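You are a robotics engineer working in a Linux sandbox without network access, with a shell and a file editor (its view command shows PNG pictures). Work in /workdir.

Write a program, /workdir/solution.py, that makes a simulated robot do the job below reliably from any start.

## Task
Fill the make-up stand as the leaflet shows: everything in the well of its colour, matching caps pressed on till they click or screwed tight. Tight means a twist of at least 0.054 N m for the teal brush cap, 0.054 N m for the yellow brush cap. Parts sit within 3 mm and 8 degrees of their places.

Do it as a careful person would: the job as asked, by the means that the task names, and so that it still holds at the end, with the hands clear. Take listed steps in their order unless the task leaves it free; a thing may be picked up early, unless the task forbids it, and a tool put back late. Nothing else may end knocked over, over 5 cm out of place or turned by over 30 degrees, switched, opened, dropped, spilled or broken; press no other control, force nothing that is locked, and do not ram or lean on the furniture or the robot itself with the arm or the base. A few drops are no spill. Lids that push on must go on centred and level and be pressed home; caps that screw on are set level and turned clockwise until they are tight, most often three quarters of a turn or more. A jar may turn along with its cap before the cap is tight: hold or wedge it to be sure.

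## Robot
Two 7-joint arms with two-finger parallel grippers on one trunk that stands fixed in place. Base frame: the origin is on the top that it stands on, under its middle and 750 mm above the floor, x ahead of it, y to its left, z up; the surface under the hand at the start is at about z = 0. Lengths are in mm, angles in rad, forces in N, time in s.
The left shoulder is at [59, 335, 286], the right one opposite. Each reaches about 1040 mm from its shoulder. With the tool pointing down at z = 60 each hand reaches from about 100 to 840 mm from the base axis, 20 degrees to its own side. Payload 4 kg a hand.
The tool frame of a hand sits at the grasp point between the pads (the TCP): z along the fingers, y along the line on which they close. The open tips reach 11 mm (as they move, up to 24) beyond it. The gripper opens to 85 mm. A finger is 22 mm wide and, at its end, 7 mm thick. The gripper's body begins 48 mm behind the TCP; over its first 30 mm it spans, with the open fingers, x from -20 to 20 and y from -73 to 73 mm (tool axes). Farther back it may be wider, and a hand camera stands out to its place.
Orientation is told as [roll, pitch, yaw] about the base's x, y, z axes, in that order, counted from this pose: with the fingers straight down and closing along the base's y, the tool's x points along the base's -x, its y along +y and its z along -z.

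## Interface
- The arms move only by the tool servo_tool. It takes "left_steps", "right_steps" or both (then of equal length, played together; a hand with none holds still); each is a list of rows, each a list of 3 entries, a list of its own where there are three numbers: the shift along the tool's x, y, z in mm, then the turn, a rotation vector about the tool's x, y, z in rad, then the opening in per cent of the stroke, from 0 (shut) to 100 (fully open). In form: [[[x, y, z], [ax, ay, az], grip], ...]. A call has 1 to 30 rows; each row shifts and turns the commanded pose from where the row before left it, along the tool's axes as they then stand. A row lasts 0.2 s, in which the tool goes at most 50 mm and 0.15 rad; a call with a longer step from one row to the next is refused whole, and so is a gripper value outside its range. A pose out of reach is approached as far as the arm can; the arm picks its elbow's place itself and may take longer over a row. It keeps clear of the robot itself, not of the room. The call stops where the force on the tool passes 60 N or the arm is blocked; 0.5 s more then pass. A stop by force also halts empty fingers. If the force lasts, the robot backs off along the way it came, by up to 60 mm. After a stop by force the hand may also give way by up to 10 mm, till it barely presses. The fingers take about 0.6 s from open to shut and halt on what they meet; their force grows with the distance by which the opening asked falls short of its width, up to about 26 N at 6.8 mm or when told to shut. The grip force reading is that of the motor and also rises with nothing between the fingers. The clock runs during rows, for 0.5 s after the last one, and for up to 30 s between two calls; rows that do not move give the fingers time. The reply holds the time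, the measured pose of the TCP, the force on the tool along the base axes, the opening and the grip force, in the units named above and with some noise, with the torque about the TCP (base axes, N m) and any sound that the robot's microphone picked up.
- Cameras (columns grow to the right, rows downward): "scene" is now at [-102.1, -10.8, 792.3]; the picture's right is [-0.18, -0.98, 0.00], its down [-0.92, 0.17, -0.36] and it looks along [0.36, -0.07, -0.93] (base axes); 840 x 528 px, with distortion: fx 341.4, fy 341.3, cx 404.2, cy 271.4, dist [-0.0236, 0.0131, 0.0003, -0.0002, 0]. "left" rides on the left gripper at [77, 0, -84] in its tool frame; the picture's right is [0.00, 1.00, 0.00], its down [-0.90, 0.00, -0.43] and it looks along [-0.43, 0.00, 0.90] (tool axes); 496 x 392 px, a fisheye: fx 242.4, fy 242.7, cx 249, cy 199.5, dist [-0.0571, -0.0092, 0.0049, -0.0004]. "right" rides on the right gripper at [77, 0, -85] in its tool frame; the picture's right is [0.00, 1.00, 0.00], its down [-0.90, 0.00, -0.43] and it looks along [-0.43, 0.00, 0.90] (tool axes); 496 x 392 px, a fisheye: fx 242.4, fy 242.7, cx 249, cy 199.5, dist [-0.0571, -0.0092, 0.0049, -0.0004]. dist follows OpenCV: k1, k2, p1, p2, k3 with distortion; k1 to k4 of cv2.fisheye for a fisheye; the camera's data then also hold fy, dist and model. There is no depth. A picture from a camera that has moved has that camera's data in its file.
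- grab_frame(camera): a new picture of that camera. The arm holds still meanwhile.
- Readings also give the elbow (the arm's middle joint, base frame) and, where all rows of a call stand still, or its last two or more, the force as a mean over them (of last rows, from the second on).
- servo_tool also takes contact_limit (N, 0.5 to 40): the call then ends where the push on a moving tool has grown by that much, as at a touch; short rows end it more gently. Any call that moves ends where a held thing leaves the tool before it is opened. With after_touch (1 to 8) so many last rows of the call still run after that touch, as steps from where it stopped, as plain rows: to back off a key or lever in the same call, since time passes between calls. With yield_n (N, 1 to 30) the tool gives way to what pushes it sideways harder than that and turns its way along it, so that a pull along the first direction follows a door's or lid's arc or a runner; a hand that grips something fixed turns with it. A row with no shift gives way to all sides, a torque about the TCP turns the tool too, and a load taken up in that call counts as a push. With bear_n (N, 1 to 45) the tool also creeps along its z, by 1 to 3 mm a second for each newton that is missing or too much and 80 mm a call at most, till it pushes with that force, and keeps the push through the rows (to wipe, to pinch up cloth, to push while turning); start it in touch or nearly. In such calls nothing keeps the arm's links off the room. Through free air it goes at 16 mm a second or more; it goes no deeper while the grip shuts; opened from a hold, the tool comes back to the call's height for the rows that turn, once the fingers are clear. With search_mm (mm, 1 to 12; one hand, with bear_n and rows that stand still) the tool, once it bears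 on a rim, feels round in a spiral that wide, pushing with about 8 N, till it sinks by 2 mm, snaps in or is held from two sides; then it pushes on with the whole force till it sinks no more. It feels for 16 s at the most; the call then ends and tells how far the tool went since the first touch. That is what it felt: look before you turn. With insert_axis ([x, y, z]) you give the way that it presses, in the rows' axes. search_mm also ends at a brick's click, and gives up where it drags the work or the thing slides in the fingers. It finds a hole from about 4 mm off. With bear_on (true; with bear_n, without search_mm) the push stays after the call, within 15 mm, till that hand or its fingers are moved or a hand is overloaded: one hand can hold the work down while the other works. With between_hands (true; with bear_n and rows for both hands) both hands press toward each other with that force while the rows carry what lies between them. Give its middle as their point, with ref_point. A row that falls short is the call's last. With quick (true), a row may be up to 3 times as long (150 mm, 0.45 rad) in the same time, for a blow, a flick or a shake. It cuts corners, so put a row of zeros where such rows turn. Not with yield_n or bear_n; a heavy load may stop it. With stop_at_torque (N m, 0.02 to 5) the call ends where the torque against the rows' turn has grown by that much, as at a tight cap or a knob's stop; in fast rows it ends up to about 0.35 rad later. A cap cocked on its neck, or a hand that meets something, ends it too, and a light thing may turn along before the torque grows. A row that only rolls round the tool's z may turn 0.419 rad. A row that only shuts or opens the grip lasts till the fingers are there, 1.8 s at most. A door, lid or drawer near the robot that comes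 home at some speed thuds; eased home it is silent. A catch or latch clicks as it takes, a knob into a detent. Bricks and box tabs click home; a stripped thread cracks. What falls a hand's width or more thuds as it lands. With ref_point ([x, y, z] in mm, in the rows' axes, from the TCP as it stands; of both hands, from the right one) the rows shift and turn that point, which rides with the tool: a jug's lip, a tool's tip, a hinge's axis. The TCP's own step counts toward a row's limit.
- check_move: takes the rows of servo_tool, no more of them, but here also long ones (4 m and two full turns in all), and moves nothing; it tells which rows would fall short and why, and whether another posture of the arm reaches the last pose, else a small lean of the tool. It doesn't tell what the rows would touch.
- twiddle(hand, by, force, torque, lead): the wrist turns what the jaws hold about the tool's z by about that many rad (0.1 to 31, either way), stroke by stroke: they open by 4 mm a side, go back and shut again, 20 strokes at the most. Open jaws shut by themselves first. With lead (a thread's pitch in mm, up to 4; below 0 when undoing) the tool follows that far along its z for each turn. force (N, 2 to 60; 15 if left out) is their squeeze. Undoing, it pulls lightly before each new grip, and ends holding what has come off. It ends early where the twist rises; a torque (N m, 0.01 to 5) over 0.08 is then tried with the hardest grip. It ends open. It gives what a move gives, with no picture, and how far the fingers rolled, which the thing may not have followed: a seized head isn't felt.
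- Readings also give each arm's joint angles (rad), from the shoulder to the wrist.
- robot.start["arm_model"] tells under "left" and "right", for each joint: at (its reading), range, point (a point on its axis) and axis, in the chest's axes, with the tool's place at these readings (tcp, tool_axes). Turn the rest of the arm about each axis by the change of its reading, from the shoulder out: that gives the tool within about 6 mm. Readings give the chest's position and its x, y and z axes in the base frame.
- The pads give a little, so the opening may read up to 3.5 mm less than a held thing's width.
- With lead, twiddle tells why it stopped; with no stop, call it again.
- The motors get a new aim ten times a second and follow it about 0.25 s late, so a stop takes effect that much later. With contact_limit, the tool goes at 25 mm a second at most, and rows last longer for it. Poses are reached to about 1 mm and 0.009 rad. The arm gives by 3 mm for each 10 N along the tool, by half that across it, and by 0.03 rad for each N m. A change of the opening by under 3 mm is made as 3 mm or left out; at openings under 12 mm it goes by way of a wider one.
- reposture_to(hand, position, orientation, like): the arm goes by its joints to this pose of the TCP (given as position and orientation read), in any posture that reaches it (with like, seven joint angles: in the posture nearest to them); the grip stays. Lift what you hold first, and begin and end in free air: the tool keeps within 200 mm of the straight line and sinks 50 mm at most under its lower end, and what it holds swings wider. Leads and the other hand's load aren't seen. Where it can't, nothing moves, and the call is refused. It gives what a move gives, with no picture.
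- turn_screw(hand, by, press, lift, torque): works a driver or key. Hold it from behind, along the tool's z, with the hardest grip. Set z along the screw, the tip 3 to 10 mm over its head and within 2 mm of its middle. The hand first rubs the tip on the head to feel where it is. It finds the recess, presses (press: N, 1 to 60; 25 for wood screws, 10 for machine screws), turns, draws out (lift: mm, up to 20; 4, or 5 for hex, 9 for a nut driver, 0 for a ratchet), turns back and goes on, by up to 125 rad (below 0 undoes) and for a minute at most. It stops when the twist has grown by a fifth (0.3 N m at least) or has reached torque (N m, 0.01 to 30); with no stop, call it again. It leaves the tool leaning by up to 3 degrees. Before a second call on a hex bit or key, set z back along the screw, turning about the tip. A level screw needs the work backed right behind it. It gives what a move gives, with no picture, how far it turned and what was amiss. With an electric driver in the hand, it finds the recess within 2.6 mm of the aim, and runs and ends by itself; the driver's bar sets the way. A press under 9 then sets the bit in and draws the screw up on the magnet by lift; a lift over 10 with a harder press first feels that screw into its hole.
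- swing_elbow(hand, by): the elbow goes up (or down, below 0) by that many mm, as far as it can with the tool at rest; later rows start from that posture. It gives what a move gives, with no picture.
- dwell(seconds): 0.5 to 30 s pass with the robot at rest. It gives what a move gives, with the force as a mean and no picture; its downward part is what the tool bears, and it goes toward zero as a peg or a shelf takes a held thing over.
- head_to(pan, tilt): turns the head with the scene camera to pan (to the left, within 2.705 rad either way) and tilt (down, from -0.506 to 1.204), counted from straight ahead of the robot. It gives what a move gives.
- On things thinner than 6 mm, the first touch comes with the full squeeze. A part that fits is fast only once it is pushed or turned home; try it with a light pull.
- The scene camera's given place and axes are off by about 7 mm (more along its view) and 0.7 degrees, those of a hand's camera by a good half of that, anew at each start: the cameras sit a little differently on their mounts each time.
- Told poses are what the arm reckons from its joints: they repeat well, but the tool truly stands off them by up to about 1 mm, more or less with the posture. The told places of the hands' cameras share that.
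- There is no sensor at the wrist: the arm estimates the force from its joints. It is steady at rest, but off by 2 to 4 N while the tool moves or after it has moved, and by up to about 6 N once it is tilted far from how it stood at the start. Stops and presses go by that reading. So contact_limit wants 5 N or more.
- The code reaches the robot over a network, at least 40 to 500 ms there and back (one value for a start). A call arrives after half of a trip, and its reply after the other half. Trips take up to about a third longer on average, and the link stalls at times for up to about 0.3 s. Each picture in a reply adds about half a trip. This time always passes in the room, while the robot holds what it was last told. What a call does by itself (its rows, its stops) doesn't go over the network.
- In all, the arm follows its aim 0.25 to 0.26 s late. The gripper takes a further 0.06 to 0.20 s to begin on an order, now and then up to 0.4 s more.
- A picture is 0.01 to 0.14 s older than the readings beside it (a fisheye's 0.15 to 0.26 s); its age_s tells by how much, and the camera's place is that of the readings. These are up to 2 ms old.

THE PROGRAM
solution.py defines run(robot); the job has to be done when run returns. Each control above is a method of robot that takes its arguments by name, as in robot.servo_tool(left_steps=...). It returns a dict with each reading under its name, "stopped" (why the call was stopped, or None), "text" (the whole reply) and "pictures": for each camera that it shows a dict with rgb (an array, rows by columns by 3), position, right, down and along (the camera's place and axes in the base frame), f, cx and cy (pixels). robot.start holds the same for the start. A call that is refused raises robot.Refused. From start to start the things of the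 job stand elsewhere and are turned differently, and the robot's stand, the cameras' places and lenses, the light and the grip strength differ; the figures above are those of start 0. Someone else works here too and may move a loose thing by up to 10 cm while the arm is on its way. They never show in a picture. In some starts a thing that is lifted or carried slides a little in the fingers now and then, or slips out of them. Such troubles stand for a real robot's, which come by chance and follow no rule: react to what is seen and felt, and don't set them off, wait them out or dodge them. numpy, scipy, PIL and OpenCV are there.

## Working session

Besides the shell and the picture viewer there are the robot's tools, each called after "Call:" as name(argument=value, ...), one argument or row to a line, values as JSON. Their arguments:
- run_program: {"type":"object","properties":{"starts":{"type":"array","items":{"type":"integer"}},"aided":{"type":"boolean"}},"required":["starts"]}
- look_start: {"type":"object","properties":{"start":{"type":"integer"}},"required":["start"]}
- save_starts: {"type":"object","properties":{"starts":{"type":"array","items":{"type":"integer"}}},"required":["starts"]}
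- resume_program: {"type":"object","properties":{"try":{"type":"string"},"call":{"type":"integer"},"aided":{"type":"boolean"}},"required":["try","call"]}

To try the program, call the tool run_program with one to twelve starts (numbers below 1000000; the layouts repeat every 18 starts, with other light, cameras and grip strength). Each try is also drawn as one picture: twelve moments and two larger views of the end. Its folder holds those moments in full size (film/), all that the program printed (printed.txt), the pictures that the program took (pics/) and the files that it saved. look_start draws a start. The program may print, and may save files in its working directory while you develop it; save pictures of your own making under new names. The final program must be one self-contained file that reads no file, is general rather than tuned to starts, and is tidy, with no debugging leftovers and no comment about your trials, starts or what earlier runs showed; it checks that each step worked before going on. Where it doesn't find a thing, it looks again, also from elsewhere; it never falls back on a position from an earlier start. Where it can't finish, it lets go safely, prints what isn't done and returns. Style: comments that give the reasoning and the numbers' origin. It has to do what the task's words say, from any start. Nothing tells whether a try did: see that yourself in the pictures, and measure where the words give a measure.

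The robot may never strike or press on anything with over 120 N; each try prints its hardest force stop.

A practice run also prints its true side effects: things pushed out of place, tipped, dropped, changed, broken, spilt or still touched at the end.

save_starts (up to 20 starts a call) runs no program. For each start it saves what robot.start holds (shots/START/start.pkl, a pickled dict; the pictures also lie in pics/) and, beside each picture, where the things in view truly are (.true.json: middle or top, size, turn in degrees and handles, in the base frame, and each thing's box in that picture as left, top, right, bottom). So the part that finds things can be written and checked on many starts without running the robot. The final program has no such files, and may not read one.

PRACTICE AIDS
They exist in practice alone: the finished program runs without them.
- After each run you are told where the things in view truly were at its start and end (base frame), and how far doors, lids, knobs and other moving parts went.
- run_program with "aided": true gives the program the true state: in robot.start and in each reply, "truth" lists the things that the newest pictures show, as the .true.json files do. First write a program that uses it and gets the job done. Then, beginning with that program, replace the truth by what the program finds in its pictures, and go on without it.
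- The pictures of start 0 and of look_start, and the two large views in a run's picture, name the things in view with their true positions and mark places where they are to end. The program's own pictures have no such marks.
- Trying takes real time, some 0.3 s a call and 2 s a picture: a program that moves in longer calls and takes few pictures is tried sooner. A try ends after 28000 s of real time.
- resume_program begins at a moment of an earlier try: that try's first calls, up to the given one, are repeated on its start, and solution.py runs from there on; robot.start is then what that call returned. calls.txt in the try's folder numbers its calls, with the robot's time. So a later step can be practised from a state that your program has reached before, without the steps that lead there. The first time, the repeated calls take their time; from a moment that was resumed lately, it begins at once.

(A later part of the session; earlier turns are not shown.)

```bash
cd /workdir; awk '$1>135 && $1<195' runs/024_start15/log.txt | cut -c1-200 | head -70; echo; awk '$1>375 && $1<490' runs/024_start15/log.txt | cut -c1-200 | grep -v " pic "| head -50
```

```text
  136.1 #45 r deliver.lay_down.feel 30 [ 344.7 -320.4   37.5] F [ 0.2 -2.7  1.8] w 28.0 stopped in row 30 (right hand): TOUCH
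  137.4 #46 r lay_down.release.grip 2 [ 344.7 -320.3   37.4] F [ 0.3 -2.3  1.1] w 40.4
  140.6 #47 r release.withdraw.move 12 [ 344.4 -336.4  173.6] F [-0.1 -1.   0.3] w 40.4
  140.6 PLAN 0.2s teal nail polish [ 345. -309.   22.] z[0.0, 1.0, 0.0] right (45, 0) 0.4 40.0 -> None
  145.6 #48 r take.approach.travel.reposture 0 [ 344.4 -261.9  170.4] F [ 2.1 -2.  -1.9] w 40.4 q [ 0.3  0.7 -0.7  1.9  0.8  1.5  0.1] miss 0.02
  147.2 #49 r approach.travel.move 4 [ 345.2 -262.3  170.5] F [ 1.8 -2.4 -2. ] w 40.4 q [ 0.3  0.7 -0.7  1.9  0.8  1.5  0.1]
  147.2 #50 pic 18
  147.2 refit teal nail polish [ 0.3 -2.7  0. ] 0.8deg err [ 0.3 -0.7  0. ] tilt 90/90
  153.5 #51 r approach.lower.feel 25 [ 346.6 -264.7   61.7] F [ 0.8 -1.1 -0.7] w 40.4
  153.5 #52 pic 19
  153.5 refit teal nail polish [-0.  0.  0.] 0.0deg err [  3.3 -30.7   0. ] tilt 90/90
  153.5 ends teal nail polish 0.73 0.73
  157.1 #53 r approach.lower.feel 11 [ 345.8 -292.7   34. ] F [ 1.8 -1.8  0.1] w 40.4
  158.6 #54 r g.take.grip 2 [ 345.7 -293.2   34.4] F [ 2.  -2.2  1.6] w 28.0
  158.6 LOSE teal nail polish
  161.6 #55 r deliver.withdraw.move 11 [ 345.3 -293.1  171.9] F [ 1.9 -2.3 -2.1] w 28.0
  166.3 #56 r carry.travel.move 19 [165.  -59.5 192.1] F [ 0.9 -1.  -1.6] w 28.0 q [ 0.1  1.2 -1.4  1.7  0.4  1.5  1.8]
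  166.3 #57 pic 20
  166.3 inhand teal nail polish SLID [-1.7  0.   5.2] 4deg true [ 22.5  -0.6 -22.7]
  166.3 stand moved [ 1.  -0.7] err [ 0.6 -0.8  0.1] tilt 0/0
  172.9 #58 r insert.lower.feel 26 [169.7 -59.5  90.2] F [ 1.4 -0.9 -2.2] w 28.0
  172.9 #59 pic 21
  172.9 inhand teal nail polish SLID [-0.1  0.   4. ] 4deg true [ 23.   -0.7 -22.2]
  176.6 #60 r deliver.insert.feel 11 [170.7 -59.3  53.8] F [ 1.4 -1.7 -2.5] w 28.0 stopped in row 11 (right hand): TOUCH
  177.9 #61 r insert.release.grip 2 [170.7 -59.3  53.7] F [ 1.4 -1.1 -2.6] w 40.0
  180.9 #62 r release.withdraw.move 11 [197.7 -50.2 166.1] F [ 1.8 -0.9 -3. ] w 40.0
  180.9 #63 pic 22
  180.9 refit teal nail polish [0.1 0.1 0. ] 0.3deg err [11.5 -4.3 -9. ] tilt 0/41
  180.9 PLAN 4.5s yellow nail polish [413.  212.5  14.1] z[0.99, 0.12, 0.0] left (102, 0) 0.1 40.0 -> [ 318.  -155.2   14. ] z[0.5, -0.87, 0.0]
  189.8 #64 r make_way.travel.move 14 [ 432.4 -329.   336. ] F [ 0.3 -0.7  1.6] w 40.0 q [-0.9  0.6 -1.5  1.6  0.6  1.6  1.6]
  194.9 #65 l take.approach.travel.reposture 0 [ 75.4 164.7 318.6] F [ 0.3 -1.4  0.3] w 0.0 q [-0.9 -0.3 -1.7  1.9 -0.3  1.8  0.9] miss 0.02

  378.0 #131 r carry.travel.move 21 [170.7 -78.4 188.7] F [ 1.  -0.3 -1.8] w 19.6 q [-0.2  0.6 -0.7  2.2 -0.6  1.  -0.6]
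  378.0 inhand teal brush cap true [-0.   0.4  0.3]
  378.0 stand moved [-0.2 -1.1] err [ 0.4 -0.9  0.1] tilt 0/0
  378.0 refit teal nail polish [-1.7 -1.1  0. ] 1.0deg err [ 9.5 -5.7 -9. ] tilt 0/41
  383.2 #133 r insert.lower.feel 17 [168.4 -80.2 120.3] F [ 0.3 -1.3 -2. ] w 19.6
  383.2 inhand teal brush cap true [-0.5 -0.2  0.3]
  383.2 refit teal nail polish [0. 0. 0.] 0.0deg err [ 9.6 -5.4 -9. ] tilt 0/41
  386.4 #135 r deliver.insert.feel 13 [167.6 -80.1  99. ] F [ 1.3 -0.3 -1. ] w 19.6 stopped in row 8 (right hand): TOUCH
  388.3 #136 r deliver.insert.move 6 [168.5 -79.3 120.3] F [ 1.4 -0.9 -1.7] w 19.6
  388.3 inhand teal brush cap true [ 0.2 -0.1 -0.8]
  388.3 refit teal nail polish [0. 0. 0.] 0.0deg err [ 9.6 -6.5 -9. ] tilt 0/44
  391.5 #138 r deliver.insert.feel 13 [169.5 -78.4  96.2] F [ 2.8  1.9 -1.2] w 19.6 stopped in row 8 (right hand): TOUCH
  393.5 #139 r deliver.insert.move 6 [168.8 -78.4 120. ] F [ 2.4 -1.3 -2.9] w 19.6
  393.5 inhand teal brush cap true [-0.   0.1 -0.7]
  393.5 refit teal nail polish [0. 0. 0.] 0.0deg err [ 9.7 -5.6 -8. ] tilt 0/48
  396.8 #141 r deliver.insert.feel 13 [169.4 -79.5  95.8] F [ 1.3 -0.6  0.1] w 19.6 stopped in row 8 (right hand): TOUCH
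  396.8 PECK teal brush cap seat [168.9 -79.3  78.5]
  398.8 #142 r peck.try_at.move 6 [165.4 -77.9 100.9] F [ 1.1  0.6 -1.4] w 19.6
  400.3 #143 r peck.try_at.feel 13 [166.4 -77.7  97.6] F [ 1.4 -0.6 -0.8] w 19.6 stopped in row 3 (right hand): TOUCH
  402.5 #144 r peck.try_at.move 7 [169.4 -81.2 102.3] F [ 0.  -1.  -2.3] w 19.6
  404.2 #145 r peck.try_at.feel 13 [170.6 -80.9  96. ] F [ 1.1  0.7 -1.9] w 19.6 stopped in row 4 (right hand): TOUCH
  406.2 #146 r peck.try_at.move 6 [167.  -81.3 101.3] F [ 1.  -0.7 -2.1] w 19.6
  407.7 #147 r peck.try_at.feel 13 [167.5 -82.5  97.6] F [ 1.8 -0.4 -0.9] w 19.6 stopped in row 3 (right hand): TOUCH
  409.9 #148 r peck.try_at.move 7 [170.3 -76.3 102.3] F [-0.2 -1.1 -2. ] w 19.6
  411.6 #149 r peck.try_at.feel 13 [170.6 -76.5  94.7] F [ 1.5  0.5 -1. ] w 19.6 stopped in row 5 (right hand): TOUCH
  413.8 #150 r peck.try_at.move 7 [163.7 -75.8  99.5] F [ 1.3 -1.6 -1. ] w 19.6
  415.2 #151 r peck.try_at.feel 12 [164.8 -75.7  98.1] F [2.6 0.  0. ] w 19.6 stopped in row 3 (right hand): TOUCH
  417.6 #152 r peck.try_at.move 8 [172.2 -82.5 102.6] F [ 0.6  0.  -3.8] w 19.6
  419.4 #153 r peck.try_at.feel 13 [172.6 -81.7  94.1] F [ 0.7 -1.  -2.2] w 19.6 stopped in row 5 (right hand): TOUCH
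  421.8 #154 r peck.try_at.move 8 [164.9 -80.9  99.1] F [ 2.1 -1.2  0.1] w 19.6
  423.1 #155 r peck.try_at.feel 12 [165.2 -80.6  98.3] F [ 2.  -1.5 -0.5] w 19.6 stopped in row 3 (right hand): TOUCH
  425.5 #156 r peck.try_at.move 8 [171.5 -79.4 103.8] F [ 0.2 -1.4 -2.5] w 19.6
  427.6 #157 r peck.try_at.feel 13 [173.2 -78.9  91.4] F [ 1.   0.5 -0.4] w 19.6 stopped in row 6 (right hand): TOUCH
  429.7 #158 r peck.try_at.move 7 [167.6 -75.4  95.9] F [ 1.4 -0.6 -1.3] w 19.6
  431.1 #159 r peck.try_at.feel 11 [169.1 -75.4  94.4] F [ 1.8 -0.6 -0.3] w 19.6 stopped in row 3 (right hand): TOUCH
  433.5 #160 r peck.try_at.move 8 [168.2 -83.   99.2] F [ 1.4 -0.6 -2.5] w 19.6
  435.0 #161 r peck.try_at.feel 12 [169.1 -83.3  96.5] F [ 1.2 -0.9 -0.4] w 19.6 stopped in row 3 (right hand): TOUCH
  437.6 #162 r peck.try_at.move 9 [160.2 -73.6 100.6] F [ 1.3 -0.9 -1.9] w 19.6
  439.1 #163 r peck.try_at.feel 13 [160.5 -73.1 100. ] F [ 2.2 -0.2 -1.1] w 19.6 stopped in row 3 (right hand): TOUCH
  442.1 #164 r peck.try_at.move 11 [176.2 -85.6 104.4] F [ 0.5 -0.4 -0.6] w 19.6
  444.6 #165 r peck.try_at.feel 14 [177.  -85.4  87.8] F [3.  0.9 0.8] w 19.6 stopped in row 8 (right hand): TOUCH
  446.3 #166 r peck.try_at.move 5 [173.8 -84.3  91.4] F [3.1 0.4 1.1] w 19.6
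  447.7 #167 r peck.try_at.feel 9 [174.7 -84.1  90.4] F [3.2 0.7 0.1] w 19.6 stopped in row 3 (right hand): TOUCH
  449.4 #168 r peck.try_at.move 5 [175.2 -86.1  92.1] F [ 1.3 -0.4 -2.2] w 19.6
  450.9 #169 r peck.try_at.feel 10 [177.3 -86.4  89. ] F [2.8 1.2 0. ] w 19.6 stopped in row 3 (right hand): TOUCH
  452.7 #170 r peck.try_at.move 5 [173.6 -86.5  92.4] F [ 3.   0.3 -0.3] w 19.6
  454.2 #171 r peck.try_at.feel 10 [176.4 -85.6  89.6] F [ 0.4 -1.1 -2.4] w 19.6 stopped in row 3 (right hand): TOUCH
  456.0 #172 r peck.try_at.move 5 [175.7 -84.3  92. ] F [ 0.5 -0.9 -2.9] w 19.6
  457.8 #173 r peck.try_at.feel 10 [178.3 -83.8  84.8] F [ 3.   1.1 -1.7] w 19.6 stopped in row 5 (right hand): TOUCH
  459.8 #174 r peck.try_at.move 6 [174.3 -83.6  89.3] F [6.1 1.4 1.9] w 19.6
```

```bash
cd /workdir/tmp; python3 rp.py 024_start15 t166 t173 t186 t390 t1268 t1305
```

```text
(no output)
```

View /workdir/tmp/o.png

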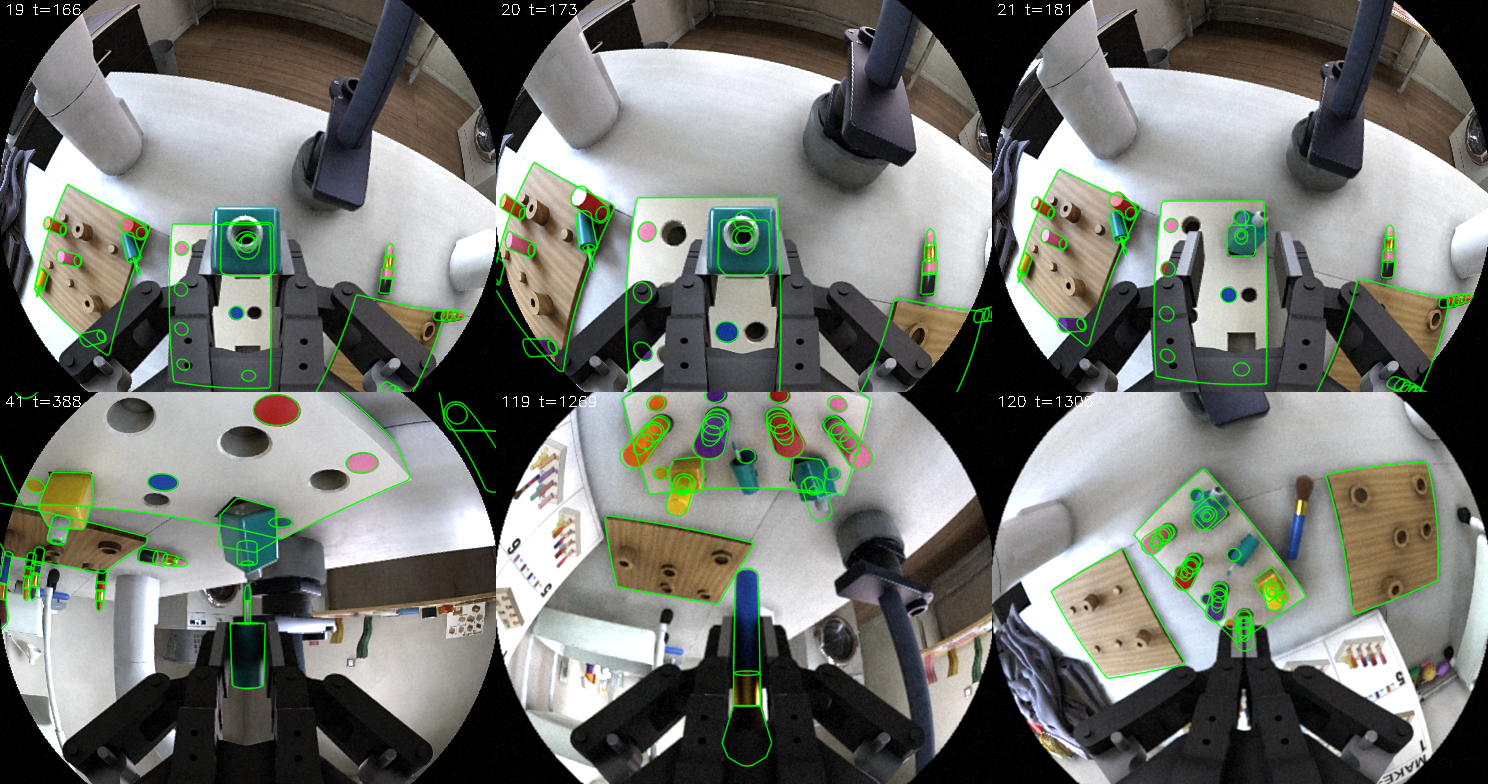

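```bash
cd /workdir; cat src/c_view.py
```

```text
from b_things import *
# ---------------------------------------------------------------------------------------------
# Pictures
# ---------------------------------------------------------------------------------------------

# Hue (degrees) and saturation, each with its spread, as measured in white-balanced pictures.
PAINTS = {
    "teal": (176, 18, 0.58, 0.17), "blue": (222, 5, 0.77, 0.12), "purple": (278, 12, 0.62, 0.13),
    "pink": (339, 7, 0.46, 0.10), "red": (1, 4.5, 0.78, 0.17), "orange": (23, 3, 0.88, 0.11),
    "yellow": (47.5, 3, 0.81, 0.13), "gold": (35, 3.5, 0.82, 0.09), "hair": (20, 3, 0.40, 0.09),
    "wood": (34, 3, 0.43, 0.11), "grey": (0, 1e4, 0.0, 0.10),
}


def ramp(value, low, high):
    return np.clip((value - low) / (high - low), 0, 1)


def sample(image, pixels, outside=0.0):
    """Bilinear look-up at pixels of any shape."""
    flat = np.asarray(pixels, np.float32).reshape(-1, 2)
    rows = np.resize(flat, (len(flat) // 1024 + 1, 1024, 2))
    found = cv2.remap(image, rows, None, cv2.INTER_LINEAR, borderValue=outside)
    return found.reshape((-1,) + image.shape[2:])[:len(flat)].reshape(np.shape(pixels)[:-1] + image.shape[2:])


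class View:
    """A picture with its camera. `doubt` is how far (mm) things may be from where it shows them."""

    def __init__(self, picture, mount, doubt):
        self.lens, self.doubt = picture, doubt
        self.told = pose(axes_from(picture["along"], picture["down"]), picture["position"])
        self.frame = self.told @ mount
        rgb = picture["rgb"].astype(np.float32)
        smooth = cv2.GaussianBlur(rgb, (0, 0), 0.8)
        # The table, the stand and the wall are grey or white and fill most of any picture.
        bright = smooth.max(2)
        white = np.median(smooth[(smooth.min(2) >= 0.7 * bright) & (bright >= np.median(bright))], 0)
        self.rgb = rgb / white
        self.hsv = cv2.cvtColor(smooth / white, cv2.COLOR_RGB2HSV)
        self.usable = np.ones(bright.shape, np.uint8)
        if picture["model"] == "fisheye":       # black outside a circle as wide as the picture
            rows, columns = np.indices(bright.shape)
            self.usable[np.hypot(columns - picture["cx"], rows - picture["cy"]) > 0.485 * bright.shape[1]] = 0
        self.paints = self.classify()

    def classify(self):
        """For each paint, how likely each pixel shows it. Dark pixels tell little, being noisy."""
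        hue, saturation, value = cv2.split(self.hsv)
        chroma, noise = value * saturation, 0.02
        logs = []
        for mean_hue, hue_spread, mean_saturation, saturation_spread in PAINTS.values():
            off = np.radians((hue - mean_hue + 180) % 360 - 180)
            logs.append(-0.5 * ((chroma * off) ** 2 / (noise ** 2 + (chroma * (hue_spread / 57.3)) ** 2)
                                + (chroma - value * mean_saturation) ** 2
                                / (noise ** 2 + (value * saturation_spread) ** 2)))
        odds = np.exp(logs - np.max(logs, 0))
        odds[-2:] *= 2                          # most of a picture is board or table
        odds[:-2] *= ramp(chroma, 0.04, 0.09)
        paints = dict(zip(PAINTS, odds / (odds.sum(0) + 1e-3)))
        paints["gold"] = paints["gold"] + paints["yellow"]      # its highlights
        paints["orange"] = paints["orange"] + paints["hair"] * ramp(saturation, 0.44, 0.54)     # paled by glare
        for colour, mirroring_wood in (("purple", "pink"), ("pink", "red"), ("red", "red"), ("orange", "red")):
            paints[colour + " metal"] = np.minimum(paints[colour] + paints[mirroring_wood], 1)
        paints["black"] = ramp(-value, -0.42, -0.25) * ramp(-chroma, -0.22, -0.14)
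        paints["white"] = paints["grey"] * ramp(value, 0.3, 0.5)
        closed = cv2.morphologyEx(value, cv2.MORPH_CLOSE, np.ones((21, 21), np.uint8))
        paints["hole"] = ramp(1 - value / (closed + 0.02), 0.2, 0.5)
        darkest = value * (1 - saturation)
        paints["ink"] = ramp(1 - darkest / (cv2.dilate(darkest, np.ones((15, 15), np.uint8)) + 0.05), 0.1, 0.6)
        paints["dark"] = ramp(-value, -0.6, -0.4) * ramp(-chroma, -0.16, -0.1)
        return paints

    def project(self, points):
        x, y, z = np.moveaxis((np.asarray(points, float) - self.frame[:3, 3]) @ self.frame[:3, :3], -1, 0)
        k = self.lens["dist"]
        if self.lens["model"] == "fisheye":
            radius = np.hypot(x, y) + 1e-9
            angle = np.minimum(np.arctan2(radius, z), 1.6)
            square = angle ** 2
            scale = angle * (1 + square * (k[0] + square * (k[1] + square * (k[2] + square * k[3])))) / radius
            x, y = x * scale, y * scale
        else:
            x, y = x / np.maximum(z, 1), y / np.maximum(z, 1)
            square = x * x + y * y
            scale = 1 + square * (k[0] + square * (k[1] + square * k[4])) + 2 * (k[2] * y + k[3] * x)
            x, y = x * scale + k[3] * square, y * scale + k[2] * square
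        return np.stack([self.lens["f"] * x + self.lens["cx"], self.lens["fy"] * y + self.lens["cy"]], -1)

    def scale(self, point):
        """Pixels to the mm at this point."""
        return self.lens["f"] / norm(point - self.frame[:3, 3])

    def shows(self, points):
        return sample(self.usable, self.project(points)) > 0

    def rim(self, points):
        """Points about 2 px apart round the outline of a convex piece, and its direction there."""
        rays = points - self.frame[:3, 3]
        local = rays @ axes_from(unit(rays).mean(0), self.frame[:3, 1])
        plane = self.lens["f"] * local[:, :2] / np.maximum(local[:, 2:], 1)
        hull = cv2.convexHull(plane.astype(np.float32), returnPoints=False)[:, 0]
        hull = np.append(hull, hull[0])
        way = np.append(0, np.cumsum(norm(np.diff(plane[hull], axis=0)) + 1e-9))
        count = int(np.clip(way[-1] / 2, 12, 160))
        side, share = np.divmod(np.interp((np.arange(count) + 0.5) * way[-1] / count, way, np.arange(len(way))), 1)
        start, end = points[hull[side.astype(int)]], points[hull[side.astype(int) + 1]]
        return start + share[:, None] * (end - start), unit(end - start)

    def fill(self, image, rim, value):
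        cv2.fillPoly(image, [np.rint(self.project(rim) * 16).astype(np.int32)], value, shift=4)

    def rims(self, thing, frame):
        """(paint, outline, direction) of a thing's pieces, the farthest first. They are stacked along z."""
        eye = apply(inverse(frame), self.frame[:3, 3])[2]
        result = []
        for paint, points in sorted(thing.pieces, key=lambda piece: min(eye - piece[1][:, 2].min(),
                                                                        piece[1][:, 2].max() - eye)):
            if thing.sunk is not None:
                if points[:, 2].max() <= thing.sunk:
                    continue
                points = np.maximum(points, (-np.inf, -np.inf, thing.sunk))
            result.append((paint, *self.rim(apply(frame, points))))
        return result

    def open_to(self, point, others):
        """The usable pixels, less those of the others that are nearer than this point."""
        hidden = np.zeros_like(self.usable)
        for other in others:
            if point is None or self.scale(other.middle()) > self.scale(point):
                for _, rim, _ in self.rims(other, other.frame):
                    self.fill(hidden, rim, 1)
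        return self.usable & (1 - cv2.dilate(hidden, np.ones((3, 3), np.uint8)))

    def match(self, thing, frame, mask):
        """Areas (mm2) of a thing at this pose: of its own colour, of its other paints and of a strip round it.

        Each is given twice: what has that paint in the picture (the strip: the own colour), and all that is in sight.
        """
        rims = self.rims(thing, frame)
        labels = np.zeros_like(mask)
        for number, (_, rim, _) in enumerate(rims, 1):
            self.fill(labels, rim, number)
        x, y, w, h = cv2.boundingRect(labels)
        box = np.s_[max(y - 4, 0):y + h + 4, max(x - 4, 0):x + w + 4]
        inner, outer = (cv2.dilate(labels[box], np.ones((n, n), np.uint8)) > 0 for n in (3, 9))
        areas = np.zeros((3, 2))
        strip = self.paints[thing.colour][box][outer & ~inner & (mask[box] > 0)]
        areas[2] = strip.sum(), strip.size
        labels = labels[box] * mask[box]
        for number, (paint, _, _) in enumerate(rims, 1):
            seen = self.paints[paint][box][labels == number]
            right = seen.sum() * (0.3 if paint == "white" else 1)       # the table is white too
            areas[int(paint != thing.colour)] += right, seen.size
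        return areas / self.scale(thing.middle(frame)) ** 2

    def outline(self, thing, frame, mask):
        """For each piece, what is in sight of its outline: (paint, points, pixels, outward normals)."""
        covered = 1 - mask
        for paint, rim, direction in reversed(self.rims(thing, frame)):
            pixels = self.project(rim)
            normal = unit(self.project(rim + 0.1 * direction) - pixels)[:, ::-1] * (1, -1)
            free = sample(covered, pixels[:, None] + normal[:, None] * [[-2], [0], [1]], 1).max(1) == 0
            self.fill(covered, rim, 1)
            if free.any():
                yield paint, rim[free], pixels[free], normal[free]

    def sharpness(self, paint, pixels, normals):
        """How clear an edge (0 to 1) runs through each pixel, square to its normal, with this paint on its inside."""
        image = cv2.GaussianBlur(np.sqrt(self.rgb + 0.05), (0, 0), 0.7)
        inner = cv2.erode(self.usable, np.ones((3, 3), np.uint8))[..., None]
        dx, dy = (sample(inner * cv2.Sobel(image, -1, *order, scale=1 / 8), pixels) for order in ((1, 0), (0, 1)))
        x, y = normals[:, :1], normals[:, 1:]
        step = np.maximum(norm(dx * x + dy * y) - norm(dx * y - dy * x), 0)
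        inside, outside = (sample(self.paints[paint], pixels + side * normals) for side in (-2.5, 2.5))
        return step / (step + 0.04) * (1 + inside - outside) / 2

    def edges(self, thing, frame, mask, reach):
        """Outline points (in the thing's frame), the edges found within `reach` px of them, and normals."""
        steps = np.arange(-reach - 2, reach + 2.1, 0.5)
        found = [(np.zeros((0, 3)), np.zeros((0, 2)), np.zeros((0, 2)))]
        for paint, rim, pixels, normal in self.outline(thing, frame, mask):
            if paint in ("plain", "hole"):
                continue
            along = normal[:, ::-1] * (-1, 1)
            lines = pixels[:, None] + normal[:, None] * steps[:, None]
            rgb = np.mean([sample(self.rgb, lines + s * along[:, None]) for s in (-1, 0, 1)], 0)
            if paint not in ("black", "white"):         # shadows change the brightness, so go by the colour
                rgb -= 0.75 * rgb.mean(2, keepdims=True)
            inside = sample(self.paints[paint], lines)
            change = norm(rgb[:, 2:] - rgb[:, :-2])
            worth = change[:, 3:-3] * np.maximum(inside[:, :-8] - inside[:, 8:], 0)
            best = np.argmax(worth * np.exp(-0.5 * (steps[4:-4] / reach) ** 2), 1)
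            rows, near = np.arange(len(best))[:, None], best[:, None] + np.arange(7)
            weight = np.maximum(change[rows, near] - 0.5 * change[rows, near].max(1, keepdims=True), 1e-9)
            offset = (weight * steps[near + 1]).sum(1) / weight.sum(1)
            good = worth[rows[:, 0], best] > 0.02
            found.append((apply(inverse(frame), rim[good]), (pixels + normal * offset[:, None])[good], normal[good]))
        return [np.vstack(column) for column in zip(*found)]


def nudged(frame, step, about):
    """The pose shifted by step[:3] and turned by step[3:] about a point."""
    spin = turn(step[3:6])
    return pose(spin @ frame[:3, :3], about + step[:3] + spin @ (frame[:3, 3] - about))


def fit(thing, frame, views, masks, prior, reaches=(6, 4, 2.5, 2)):
    """Move a thing until its outlines lie on the edges in the views.

    prior(frame) tells how far a pose is from what else is known, in standard deviations. Each view
    may be shifted by its doubt, and blur may swell its outlines by a fraction of a pixel.
    """
    probes = np.diag([0.01] * 3 + [1e-4] * 3)
    for reach in reaches:
        matches = [(view, *view.edges(thing, frame, mask, reach)) for view, mask in zip(views, masks)]
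        matches = [m for m in matches if len(m[1]) >= 8]
        if not matches:
            break
        about = thing.middle(frame)

        def misfit(trial):
            return np.concatenate([((view.project(apply(trial, points)) - edge) * normal).sum(1)
                                   for view, points, edge, normal in matches] + [prior(trial)])

        error = misfit(frame)
        slopes = np.zeros((len(error), 6 + 3 * len(matches)))
        for i, probe in enumerate(probes):
            slopes[:, i] = (misfit(nudged(frame, probe, about)) - error) / probe[i]
        count, leeway = 0, [10.0] * 3 + [0.3] * 3
        for i, (view, _, _, normal) in enumerate(matches):
            slopes[count:count + len(normal), 6 + 3 * i:9 + 3 * i] = np.column_stack([normal, np.ones(len(normal))])
            leeway += [view.doubt * view.scale(about)] * 2 + [0.6]
            count += len(normal)
        step, weight = np.zeros(len(leeway)), np.ones(len(error))
        for tolerance in (reach, reach / 2, reach / 4, reach / 4):      # stray edges lose their say
            weight[:count] = 2.0 / (1 + ((error + slopes @ step)[:count] / tolerance) ** 2)
            weighted = slopes.T * weight
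            step = -np.linalg.solve(weighted @ slopes + np.diag(np.power(leeway, -2.0)), weighted @ error)
        frame = nudged(frame, step, about)
    return frame


def no_prior(_):
    return np.zeros(0)


def find_stand(view):
    """The stand's rough pose from its coloured dots, or None. Parts in it may hide some of them."""
    cell = 2.0
    grid = np.stack(np.meshgrid(np.arange(-40, 640, cell), np.arange(-440, 440, cell), STAND_TOP, indexing="ij"), -1)
    pixels = view.project(grid[:, :, 0])
    spread = np.hypot(*np.mgrid[-7:8, -7:8]) * cell
    disc, ring = (k / k.sum() for k in (spread < DOT_RADIUS - 1, abs(spread - DOT_RADIUS - 4) < 1.5))
    around = cv2.filter2D(sample(view.paints["white"], pixels), -1, ring)
    dots = {colour: cv2.dilate(cv2.filter2D(sample(view.paints[colour], pixels), -1, disc) * around, np.ones((3, 3)))
            for colour in WELLS}
    edge = int(100 / cell)
    rows, columns = np.array(around.shape) - 2 * edge
    best, frame = 1.8, None                     # better than two whole dots could be by chance
    for yaw in np.radians(np.arange(0, 360, 2)):
        total = 0
        for colour, (_, _, dot) in WELLS.items():
            i, j = np.rint(turn(yaw * EZ)[:2, :2] @ dot / cell).astype(int) + edge
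            total = total + dots[colour][i:i + rows, j:j + columns]
        _, score, _, (j, i) = cv2.minMaxLoc(cv2.blur(total, (3, 3)))
        if score > best:
            best, frame = score, flat_pose(*grid[i + edge, j + edge, 0, :2], 0, yaw)
    return frame


def solve_mount(views, stand):
    """How a hand camera sits off its told place, from views of the stand; and the worst misfit (mm).

    Turning the hand moves the stand's seeming place round a circle as wide as the camera's error.
    The arm's own error, which differs a little from view to view, is solved along with it.
    """
    edges = []
    for view in views:
        view.frame = view.told
        frame = find_stand(view)
        if frame is None:
            return np.eye(4), np.inf
        frame = fit(stand, frame, [view], [view.usable], no_prior)
        edges.append(view.edges(stand, frame, view.usable, 2))

    def misfit(x):
        mount, place = pose(turn(x[3:6] / 1000), x[:3]), flat_pose(x[6], x[7], 0, x[8])
        errors = [x[:3] / 4, x[3:6] / 5]        # the mount is within some mm and mrad of the told one
        for view, (points, edge, normal), slip in zip(views, edges, x[9:].reshape(-1, 6)):
            view.frame = view.told @ mount @ pose(turn(slip[3:] * 0.001), slip[:3] * 0.25)
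            error = ((view.project(apply(place, points)) - edge) * normal).sum(1)
            errors += [(error - error.mean()) / 0.4, slip]
        return np.concatenate(errors)

    start = np.zeros(9 + 6 * len(views))
    start[6:9] = *frame[:2, 3], yaw_of(frame)
    x = least_squares(misfit, start).x
    mount = pose(turn(x[3:6] / 1000), x[:3])
    for view in views:
        view.frame = view.told @ mount
    return mount, 0.25 * abs(x[9:]).max()
```

```bash
cd /workdir; cat src/d_find.py | sed -n 95,223p; awk '$1>459 && $1<600' runs/024_start15/log.txt | cut -c1-200 | grep -v " pic \|peck"| head -30
```

```text
    ahead, left, _ = np.moveaxis(TABLE - board.frame[:3, 3], -1, 0)
    dark = (~light & (left < -BOARD_HALF[1]) & (ahead > -BOARD_HALF[0])).astype(np.uint8)
    dark = cv2.morphologyEx(dark, cv2.MORPH_CLOSE, np.ones((3, 3), np.uint8))
    dark = cv2.morphologyEx(dark, cv2.MORPH_OPEN, cv2.getStructuringElement(cv2.MORPH_ELLIPSE, (15, 15)))
    dark = cv2.morphologyEx(dark, cv2.MORPH_CLOSE, np.ones((15, 15), np.uint8))
    return CELL * (cv2.distanceTransform(1 - dark, cv2.DIST_L2, 5) - cv2.distanceTransform(dark, cv2.DIST_L2, 5))


def level(frame):
    return flat_pose(*frame[:3, 3], yaw_of(frame))


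def level_prior(floor):
    return lambda frame: np.array([(frame[2, 3] - floor) / 0.5, frame[0, 2] / 0.002, frame[1, 2] / 0.002])


def resting_prior(part, frame):
    """Holds a part at the height and slope that it has in this pose."""
    height = apply(frame, part.core)[2]

    def prior(trial):
        slope = (trial[2, :3] - frame[2, :3]) / 0.004
        return np.append(slope, (apply(trial, part.core)[2] - height) / 0.5)
    return prior


def match(part, frame, views, masks):
    """How well a pose fits. Wrong paint inside the outline counts little, as the glossy parts mirror the room."""
    (own, own_area), (rest, rest_area), (beyond, _) = np.mean(
        [view.match(part, frame, mask) for view, mask in zip(views, masks)], 0)
    share = (own - beyond) / max(own_area, 50)
    gain = own + np.clip(2 * share, 0, 1) * rest - 0.4 * (own_area - own + rest_area - rest) - beyond
    return Match(gain, share, (own + rest) / max(own_area + rest_area, 1), own_area > 100, frame)


def end_sign(part, frame, view, mask):
    """How much a view shows the mark of a part's end where this pose puts it: a brush, a neck or a dark mouth."""
    if part.kind == "brush cap":
        tips = apply(frame, [(x, y, -17) for x in (-6, -3, 0, 3, 6) for y in (-6, -3, 0, 3, 6)])
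        return likeness([view], [mask], part.colour, tips).max()
    if part.kind == "nail polish":      # its neck is as grey as the table, so count the cm of edge, less the grain's
        return sum((view.sharpness(paint, pixels + normals * [[[-1]], [[0]], [[1]]], normals).max(0) - 0.15).sum()
                   for paint, _, pixels, normals in view.outline(part, frame, mask)
                   if paint == "white") / (5 * view.scale(frame[:3, 3]))
    eye = unit(apply(inverse(frame), view.frame[:3, 3]))
    clarity = ramp(-eye[2] * view.scale(frame[:3, 3]), 0.25, 0.5)       # from the pixels to the mm across the end
    if part.kind != "lipstick cap" or not clarity:
        return 0.0
    inside = apply(frame, round_piece("", (0, 1.5), (0, 3), (0, 4.5), (0, 6))[1])
    side = round_piece("", *((z, part.radius) for z in range(6, 40, 8)))[1]
    inside, side = (sample(view.rgb.max(2), view.project(points))[sample(mask, view.project(points)) > 0] for points in
                    (inside[inside[:, 2] > frame[2, 3] - 2], apply(frame, side[unit(side[:, :2]) @ unit(eye[:2]) > 0.5])))
    if len(inside) < 30 or len(side) < 5:
        return 0.0
    # A mouth is darker beside the cap's side, and less even, than a closed end: this is under 0.16 or over 0.24.
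    low, quarter, high = np.percentile(inside, (15, 25, 85)) + 0.005
    return clarity * np.clip(np.log(0.19 / (quarter / (np.median(side) + 0.005) * low / high)), -1, 1)


def end_evidence(part, frame, views, masks):
    """Above 0 where the views show that a part points as in this pose, below 0 where it points the other way."""
    return np.mean([end_sign(part, frame, view, mask) - end_sign(part, part.reversed(frame), view, mask)
                    for view, mask in zip(views, masks)])


def search_part(part, views, others, floor_at, where):
    """The best Match of a part in a region of the table, or None."""
    twins = [other for other in others if other.colour == part.colour]
    clear = [view.open_to(None, twins) for view in views]
    seeds = np.zeros(TABLE.shape[:2], np.uint8)
    floor = TABLE[where] + floor_at(TABLE[where])[:, None] * EZ
    for height in (part.radius, part.core[2], 0.55 * part.high[2], 0.85 * part.high[2]):
        seeds[where] |= likeness(views, clear, part.colour, floor + height * EZ) > 0.33
    count, labels = cv2.connectedComponents(seeds)

    # Points just inside the part's thick pieces must show their paints from every side.
    probes = [(paint, points.mean(0) + 0.8 * (points[::7] - points.mean(0)))
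              for paint, points in part.pieces if paint not in ("white", "hole") and points[:, 0].max() > 5]
    lying = [part.lying(0, 0, 0, yaw) for yaw in np.radians(np.arange(0, 360, 15))]
    standing = [part.standing(0, 0, 0, yaw) for yaw in np.radians(np.arange(0, 90 if part.square else 1, 15))]
    guesses = []
    for label in range(1, count):
        places = floor[labels[where] == label]
        if len(places) < 6:
            continue
        scores = np.array([np.mean(np.hstack([likeness(views, clear, paint, places[:, None] + apply(base, points))
                                              for paint, points in probes]), 1) for base in lying + standing])
        best = scores.max(1)
        first = np.argmax(best[:24])
        for group in [(first + k + np.arange(-2, 3)) % 24 for k in (0, 6, 12, 18)] + [np.arange(24, len(best))]:
            k = group[np.argmax(best[group])]
            guesses.append((best[k], shifted((lying + standing)[k], np.median(places[scores[k] > best[k] - 0.01], 0))))
    guesses.sort(key=lambda guess: -guess[0])

    found = []
    for score, frame in guesses[:10]:
        if score > max(0.25, guesses[0][0] - 0.4):
            masks = [mask & view.open_to(part.middle(frame), others) for view, mask in zip(views, clear)]
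            found.append((settle_fit(part, frame, views, masks, floor_at), masks))
    if not found:
        return None
    best, masks = max(found, key=lambda item: item[0].gain)
    if end_evidence(part, best.frame, views, masks) < (0 if part.kind == "lipstick cap" else -0.1):
        best = settle_fit(part, part.reversed(best.frame), views, masks, floor_at)
    return best if best.share > LEAST_SHARE[part.kind] else None


def seen_apart(part, a, b, views):
    """By how many pixels at most the ends of a part's thick pieces differ between two poses."""
    ends = [(0, 0, 0), (0, 0, part.high[2])]
    return max(norm(view.project(apply(a, ends)) - view.project(apply(b, ends))).max() * view.shows(part.middle(a))
               for view in views)


def settle_fit(part, frame, views, masks, floor_at):
    """Fit a part as resting flat; as leaning on something only where the views clearly say so."""
    free = fit(part, frame, views, masks, resting_prior(part, frame), (6, 4))
    free = fit(part, free, views, masks, no_prior, (4, 3, 2))
    core = apply(free, part.core)
    floor = floor_at(core + [5 * heading(angle) for angle in range(6)]).max()
    if abs(free[2, 2]) > 0.7:
        flat = part.standing(*core[:2], floor, yaw_of(free))
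    else:
        flat = part.lying(*core[:2], floor, np.arctan2(free[1, 2], free[0, 2]))
    flat = fit(part, flat, views, masks, resting_prior(part, flat), (3, 2))
    as_flat, as_free = match(part, flat, views, masks), match(part, free, views, masks)
    leaning = (as_free.gain > as_flat.gain and seen_apart(part, flat, free, views) > 1.5
               and abs(free[2, 2]) < np.cos(np.radians(10)))
    return as_free if leaning else as_flat
  466.8 #178 r insert.release.grip 2 [178.1 -87.5  80.8] F [ 1.1 -1.3 -2.8] w 31.6
  469.7 #179 r release.withdraw.move 11 [ 203.5 -108.7  184.8] F [-0.2 -1.1 -2.1] w 31.6
  469.7 refit teal brush cap [0. 0. 0.] 0.0deg err [-60.4 -15.5  25. ] tilt 0/92
  473.9 #181 r approach.travel.move 14 [152.2 -65.7 175.9] F [ 1.   0.1 -0.3] w 31.6 q [ 0.7  0.2 -0.6  2.2  0.1  0.8 -2.1]
  473.9 refit teal brush cap [0. 0. 0.] 0.0deg err [-60.3 -15.3  25. ] tilt 0/92
  477.5 #183 r approach.lower.feel 11 [152.2 -65.8 135.8] F [ 1.1 -1.7  1.8] w 31.6
  477.5 refit teal brush cap [0. 0. 0.] 0.0deg err [-60.3 -15.3  25. ] tilt 0/92
  481.1 #185 r approach.lower.feel 11 [152.2 -65.6  96.2] F [ 1.1 -2.   0.4] w 31.6
  483.7 #186 r do_step.advance.screw_tight.twiddle 0 [152.2 -65.5  96.3] F [ 1.1 -2.1  0.4] w 0.0 fingers rolled: 0.0 strokes: 0 stopped: the jaws are shut, and hold nothing
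  486.0 #187 r do_step.advance.screw_tight.twiddle 0 [152.2 -65.5  96.3] F [ 1.1 -2.   0.5] w 0.0 fingers rolled: 0.0 strokes: 0 stopped: the jaws are shut, and hold nothing
  488.3 #188 r do_step.advance.screw_tight.twiddle 0 [152.2 -65.5  96.3] F [ 1.  -2.   0.4] w 0.0 fingers rolled: 0.0 strokes: 0 stopped: the jaws are shut, and hold nothing
  490.6 #189 r do_step.advance.screw_tight.twiddle 0 [152.2 -65.5  96.3] F [ 1.1 -2.   0.5] w 0.0 fingers rolled: 0.0 strokes: 0 stopped: the jaws are shut, and hold nothing
  492.6 #190 r advance.screw_tight.grip 2 [152.3 -65.5  96.2] F [ 1.1 -2.   0.4] w 32.0
  495.2 #191 r do_step.withdraw.move 9 [152.  -65.1 175.4] F [ 0.9 -1.5 -0.9] w 32.0
  496.8 #192 r approach.travel.move 4 [152.9 -65.6 175.5] F [ 0.6 -1.5 -1.2] w 32.0 q [ 0.7  0.2 -0.6  2.2  0.1  0.8 -2.1]
  496.8 refit teal brush cap [0. 0. 0.] 0.0deg err [-60.4 -15.3  25. ] tilt 0/92
  500.3 #194 r approach.lower.feel 11 [151.9 -65.3 136.2] F [ 0.3 -0.3  2. ] w 32.0
  500.3 refit teal brush cap [0. 0. 0.] 0.0deg err [-60.4 -15.2  25. ] tilt 0/92
  504.0 #196 r approach.lower.feel 11 [152.6 -65.2  96.2] F [ 1.  -1.4  1.4] w 32.0
  506.6 #197 r do_step.advance.screw_tight.twiddle 0 [152.6 -65.2  96.1] F [ 1.1 -1.3  1.5] w 0.0 fingers rolled: 0.0 strokes: 0 stopped: the jaws are shut, and hold nothing
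  508.8 #198 r do_step.advance.screw_tight.twiddle 0 [152.6 -65.2  96.1] F [ 1.  -1.5  1.4] w 0.0 fingers rolled: 0.0 strokes: 0 stopped: the jaws are shut, and hold nothing
  511.1 #199 r do_step.advance.screw_tight.twiddle 0 [152.6 -65.2  96.1] F [ 1.  -1.3  1.5] w 0.0 fingers rolled: 0.0 strokes: 0 stopped: the jaws are shut, and hold nothing
  513.4 #200 r do_step.advance.screw_tight.twiddle 0 [152.6 -65.2  96.1] F [ 1.  -1.4  1.5] w 0.0 fingers rolled: 0.0 strokes: 0 stopped: the jaws are shut, and hold nothing
  515.0 #201 r advance.screw_tight.grip 2 [152.6 -65.2  96.1] F [ 1.  -1.4  1.5] w 32.0
  517.6 #202 r do_step.withdraw.move 9 [152.5 -64.7 175.8] F [ 0.3 -1.9  0.4] w 32.0
  519.2 #203 r approach.travel.move 4 [152.5 -64.7 175.6] F [ 0.6 -2.1  0.6] w 32.0 q [ 0.8  0.2 -0.5  2.2  0.1  0.8 -2.1]
  519.2 refit teal brush cap [0. 0. 0.] 0.0deg err [-60.1 -15.2  25. ] tilt 0/92
  522.8 #205 r approach.lower.feel 11 [153.  -65.6 136.6] F [ 0.7 -1.4  0.3] w 32.0
  522.8 refit teal brush cap [0. 0. 0.] 0.0deg err [-60.4 -15.2  25. ] tilt 0/92
  526.3 #207 r approach.lower.feel 11 [152.4 -65.6  96.4] F [ 1.6 -1.6  0.8] w 32.0
```

```bash
cd /workdir; awk '$1>440 && $1<720' runs/024_start9/log.txt | cut -c1-190 | grep -v " pic \|peck.try_at.move\|travel"| head -70
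```

```text
  449.4 #130 r do_step.advance.screw_tight.twiddle 0 [283.9  63.7  93.4] F [ 0.3 -0.2  1.6] w 28.7 fingers rolled: 12.497 strokes: 7 stopped: the twist at the wrist rose to the torque asked 
  461.4 #131 r do_step.advance.screw_tight.twiddle 0 [283.7  64.1  93.3] F [ 0.3  1.  -0.4] w 28.4 fingers rolled: 0.035 strokes: 2 stopped: the twist at the wrist rose to the torque asked f
  462.7 #132 r advance.screw_tight.grip 2 [283.7  64.1  93.3] F [ 0.3  1.1 -0.4] w 32.5
  465.4 #133 r do_step.withdraw.move 9 [283.7  63.5 175.9] F [0.5 1.9 1.2] w 32.5
  465.4 PLAN 0.3s yellow brush cap [ 391.5 -242.5   18.3] z[-0.8, 0.6, -0.03] right (55, 1) 0.2 32.0 -> None
  475.7 refit yellow brush cap [-0.7 -0.8  0. ] 0.6deg err [-1.2 -0.3  0.3] tilt 92/92
  482.3 #138 r approach.lower.feel 24 [ 360.5 -219.3   67.9] F [0.8 0.9 2.4] w 32.5
  482.3 refit yellow brush cap [0.  0.2 0. ] 0.1deg err [-1.2 -0.   0.3] tilt 92/92
  482.3 ends yellow brush cap 0.89 1.88
  486.3 #140 r approach.lower.feel 12 [ 378.9 -233.9   35.6] F [-1.   1.6  1.8] w 32.5
  487.9 #141 r g.take.grip 2 [ 379.  -233.9   35.6] F [-1.   1.5  1.7] w 20.3
  487.9 LOSE yellow brush cap
  491.0 #142 r deliver.withdraw.move 11 [ 379.6 -232.8  174.3] F [0.9 2.4 1.2] w 20.3
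  495.6 REFUSED reposture_to it found no way there; nothing moved right [[0.668, -0.545, 0.215, 1.906, 0.119, 1.77, -0.457], [0.326, 0.307, -0.73, 2.154, -1.676, -0.145, 0.035]] [0.218, 0.29
  505.4 inhand yellow brush cap true [ 0.4 -0.2  0.8]
  505.4 refit yellow nail polish [-0.3  0.2  0. ] 0.0deg err [0.  1.1 0. ] tilt 0/0
  510.6 #149 r insert.lower.feel 17 [322.6 -58.2 121.5] F [-1.   0.3  2.1] w 20.3
  510.6 inhand yellow brush cap true [0.7 0.5 0.8]
  510.6 refit yellow nail polish [0.1 0.1 0. ] 0.1deg err [-0.  1.  0.] tilt 0/0
  514.6 #151 r deliver.insert.feel 13 [322.8 -58.   85.6] F [ 0.6 -0.3  1.4] w 20.3 stopped in row 11 (right hand): TOUCH
  517.0 #152 r deliver.insert.move 7 [322.7 -58.3 121.5] F [-0.3  0.4  0.8] w 20.3
  517.0 inhand yellow brush cap true [ 0.9 -0.3  0.5]
  517.0 refit yellow nail polish [0.  0.3 0. ] 0.5deg err [0.1 1.3 0. ] tilt 0/0
  520.0 #154 r deliver.insert.feel 13 [322.9 -57.9 106.7] F [-0.6  0.5  1.2] w 20.3 stopped in row 6 (right hand): TOUCH
  522.0 #155 r deliver.insert.move 5 [323.1 -58.  121.6] F [ 0.5 -0.9 -0.5] w 20.3
  522.0 inhand yellow brush cap true [ 0.3  0.1 -0.1]
  522.0 refit yellow nail polish [0. 0. 0.] 0.2deg err [0.2 1.2 0. ] tilt 0/0
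  525.5 #157 r deliver.insert.feel 13 [323.4 -58.3  95. ] F [ 1.1 -0.4  0.5] w 20.3 stopped in row 9 (right hand): TOUCH
  525.5 PECK yellow brush cap seat [323.3 -58.   79.5]
  529.5 #159 r peck.try_at.feel 12 [322.4 -55.7  93.4] F [-0.7  0.5  2.1] w 20.3 stopped in row 5 (right hand): TOUCH
  534.0 #161 r peck.try_at.feel 11 [324.5 -60.4  88.7] F [ 0.4 -0.9  2.6] w 20.3 stopped in row 6 (right hand): TOUCH
  537.5 #163 r peck.try_at.feel 9 [324.1 -60.   88.7] F [1.  0.2 2.8] w 20.3 stopped in row 3 (right hand): TOUCH
  541.1 #165 r peck.try_at.feel 9 [325.2 -61.   88.7] F [0.  0.7 3.3] w 20.3 stopped in row 4 (right hand): TOUCH
  544.6 #167 r peck.try_at.feel 9 [324.  -60.9  88.7] F [ 0.2 -0.3  4. ] w 20.3 stopped in row 4 (right hand): TOUCH
  548.2 #169 r peck.try_at.feel 9 [325.4 -60.1  88.9] F [ 0.5 -0.5  3.8] w 20.0 stopped in row 3 (right hand): TOUCH
  551.7 #171 r peck.try_at.feel 9 [324.1 -59.2  89.1] F [0.8 0.4 4.3] w 20.0 stopped in row 3 (right hand): TOUCH
  555.5 #173 r peck.try_at.feel 9 [325.7 -61.5  89.3] F [-0.1  0.1  3.8] w 20.0 stopped in row 4 (right hand): TOUCH
  559.1 #175 r peck.try_at.feel 9 [323.3 -60.7  89.3] F [ 0.  -0.3  2.7] w 20.0 stopped in row 3 (right hand): TOUCH
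  562.7 #177 r peck.try_at.feel 9 [326.  -61.   89.1] F [-0.4  0.   3.6] w 20.0 stopped in row 3 (right hand): TOUCH
  566.2 #179 r peck.try_at.feel 9 [325.9 -59.1  89.5] F [-1.3 -0.6  3.4] w 20.0 stopped in row 3 (right hand): TOUCH
  569.8 #181 r peck.try_at.feel 9 [324.7 -62.6  89.6] F [-0.5 -0.2  3.4] w 20.0 stopped in row 3 (right hand): TOUCH
  573.4 #183 r peck.try_at.feel 9 [322.  -57.3  90.5] F [-1.   0.6  1.6] w 20.0 stopped in row 3 (right hand): TOUCH
  577.4 #185 r peck.try_at.feel 10 [327.  -63.5  89.8] F [0.8 0.1 1.4] w 20.0 stopped in row 3 (right hand): TOUCH
  581.0 #187 r peck.try_at.feel 10 [325.4 -60.9  89.1] F [-1.8 -0.7  2.8] w 20.0 stopped in row 4 (right hand): TOUCH
  582.5 #188 r insert.release.grip 2 [325.4 -60.9  89. ] F [-1.4 -0.3  1.1] w 31.9
  585.7 #189 r release.withdraw.move 11 [341.  -89.3 190.7] F [-1.2  0.6  1.6] w 31.9
  585.7 refit yellow brush cap [0. 0. 0.] 0.0deg err [ 32.2 -57.7  25. ] tilt 0/92
  590.0 refit yellow brush cap [0. 0. 0.] 0.0deg err [ 31.6 -57.7  25. ] tilt 0/92
  593.9 #193 r approach.lower.feel 11 [313.4 -42.7 135.7] F [-0.3  1.3  2. ] w 31.9
  593.9 refit yellow brush cap [0. 0. 0.] 0.0deg err [ 31.6 -57.7  25. ] tilt 0/92
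  597.8 #195 r approach.lower.feel 11 [313.8 -42.4  96.3] F [ 0.1 -0.8  2.1] w 31.9
  600.5 #196 r do_step.advance.screw_tight.twiddle 0 [313.9 -42.3  96.5] F [ 0.1 -0.8  1.9] w 0.0 fingers rolled: 0.0 strokes: 0 stopped: the jaws are shut, and hold nothing
  603.0 #197 r do_step.advance.screw_tight.twiddle 0 [313.9 -42.3  96.5] F [ 0.2 -0.8  2. ] w 0.0 fingers rolled: 0.0 strokes: 0 stopped: the jaws are shut, and hold nothing
  605.4 #198 r do_step.advance.screw_tight.twiddle 0 [313.9 -42.3  96.5] F [ 0.2 -0.8  2. ] w 0.0 fingers rolled: 0.0 strokes: 0 stopped: the jaws are shut, and hold nothing
  607.9 #199 r do_step.advance.screw_tight.twiddle 0 [313.9 -42.3  96.5] F [ 0.1 -1.   2. ] w 0.0 fingers rolled: 0.0 strokes: 0 stopped: the jaws are shut, and hold nothing
  609.6 #200 r advance.screw_tight.grip 2 [313.9 -42.3  96.5] F [ 0.1 -0.8  2. ] w 31.9
  612.4 #201 r do_step.withdraw.move 9 [312.9 -42.6 175.4] F [0.8 0.4 0.3] w 31.9
  614.2 refit yellow brush cap [0. 0. 0.] 0.0deg err [ 31.4 -57.6  25. ] tilt 0/92
  618.2 #204 r approach.lower.feel 11 [313.7 -42.9 136. ] F [1.  0.9 0.7] w 31.9
  618.2 refit yellow brush cap [0. 0. 0.] 0.0deg err [ 31.6 -57.6  25. ] tilt 0/92
  622.4 #206 r approach.lower.feel 11 [313.6 -42.6  96. ] F [0.1 0.5 2. ] w 31.9
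  625.1 #207 r do_step.advance.screw_tight.twiddle 0 [313.7 -42.5  96.2] F [0.2 0.6 2.1] w 0.0 fingers rolled: 0.0 strokes: 0 stopped: the jaws are shut, and hold nothing
  627.5 #208 r do_step.advance.screw_tight.twiddle 0 [313.7 -42.6  96.2] F [0.  0.7 2.1] w 0.0 fingers rolled: 0.0 strokes: 0 stopped: the jaws are shut, and hold nothing
  630.0 #209 r do_step.advance.screw_tight.twiddle 0 [313.7 -42.5  96.2] F [0.1 0.7 1.9] w 0.0 fingers rolled: 0.0 strokes: 0 stopped: the jaws are shut, and hold nothing
  632.4 #210 r do_step.advance.screw_tight.twiddle 0 [313.7 -42.6  96.2] F [0.2 0.7 2. ] w 0.0 fingers rolled: 0.0 strokes: 0 stopped: the jaws are shut, and hold nothing
  634.1 #211 r advance.screw_tight.grip 2 [313.7 -42.6  96.2] F [0.  0.8 2.1] w 31.9
  636.9 #212 r do_step.withdraw.move 9 [313.3 -43.  176.1] F [-0.2  1.6  1.1] w 31.9
  638.7 refit yellow brush cap [0. 0. 0.] 0.0deg err [ 31.7 -57.8  25. ] tilt 0/92
  642.6 #215 r approach.lower.feel 11 [313.3 -42.6 136.4] F [2.2 1.1 1.6] w 31.9
  642.6 refit yellow brush cap [0. 0. 0.] 0.0deg err [ 31.7 -57.8  25. ] tilt 0/92
```

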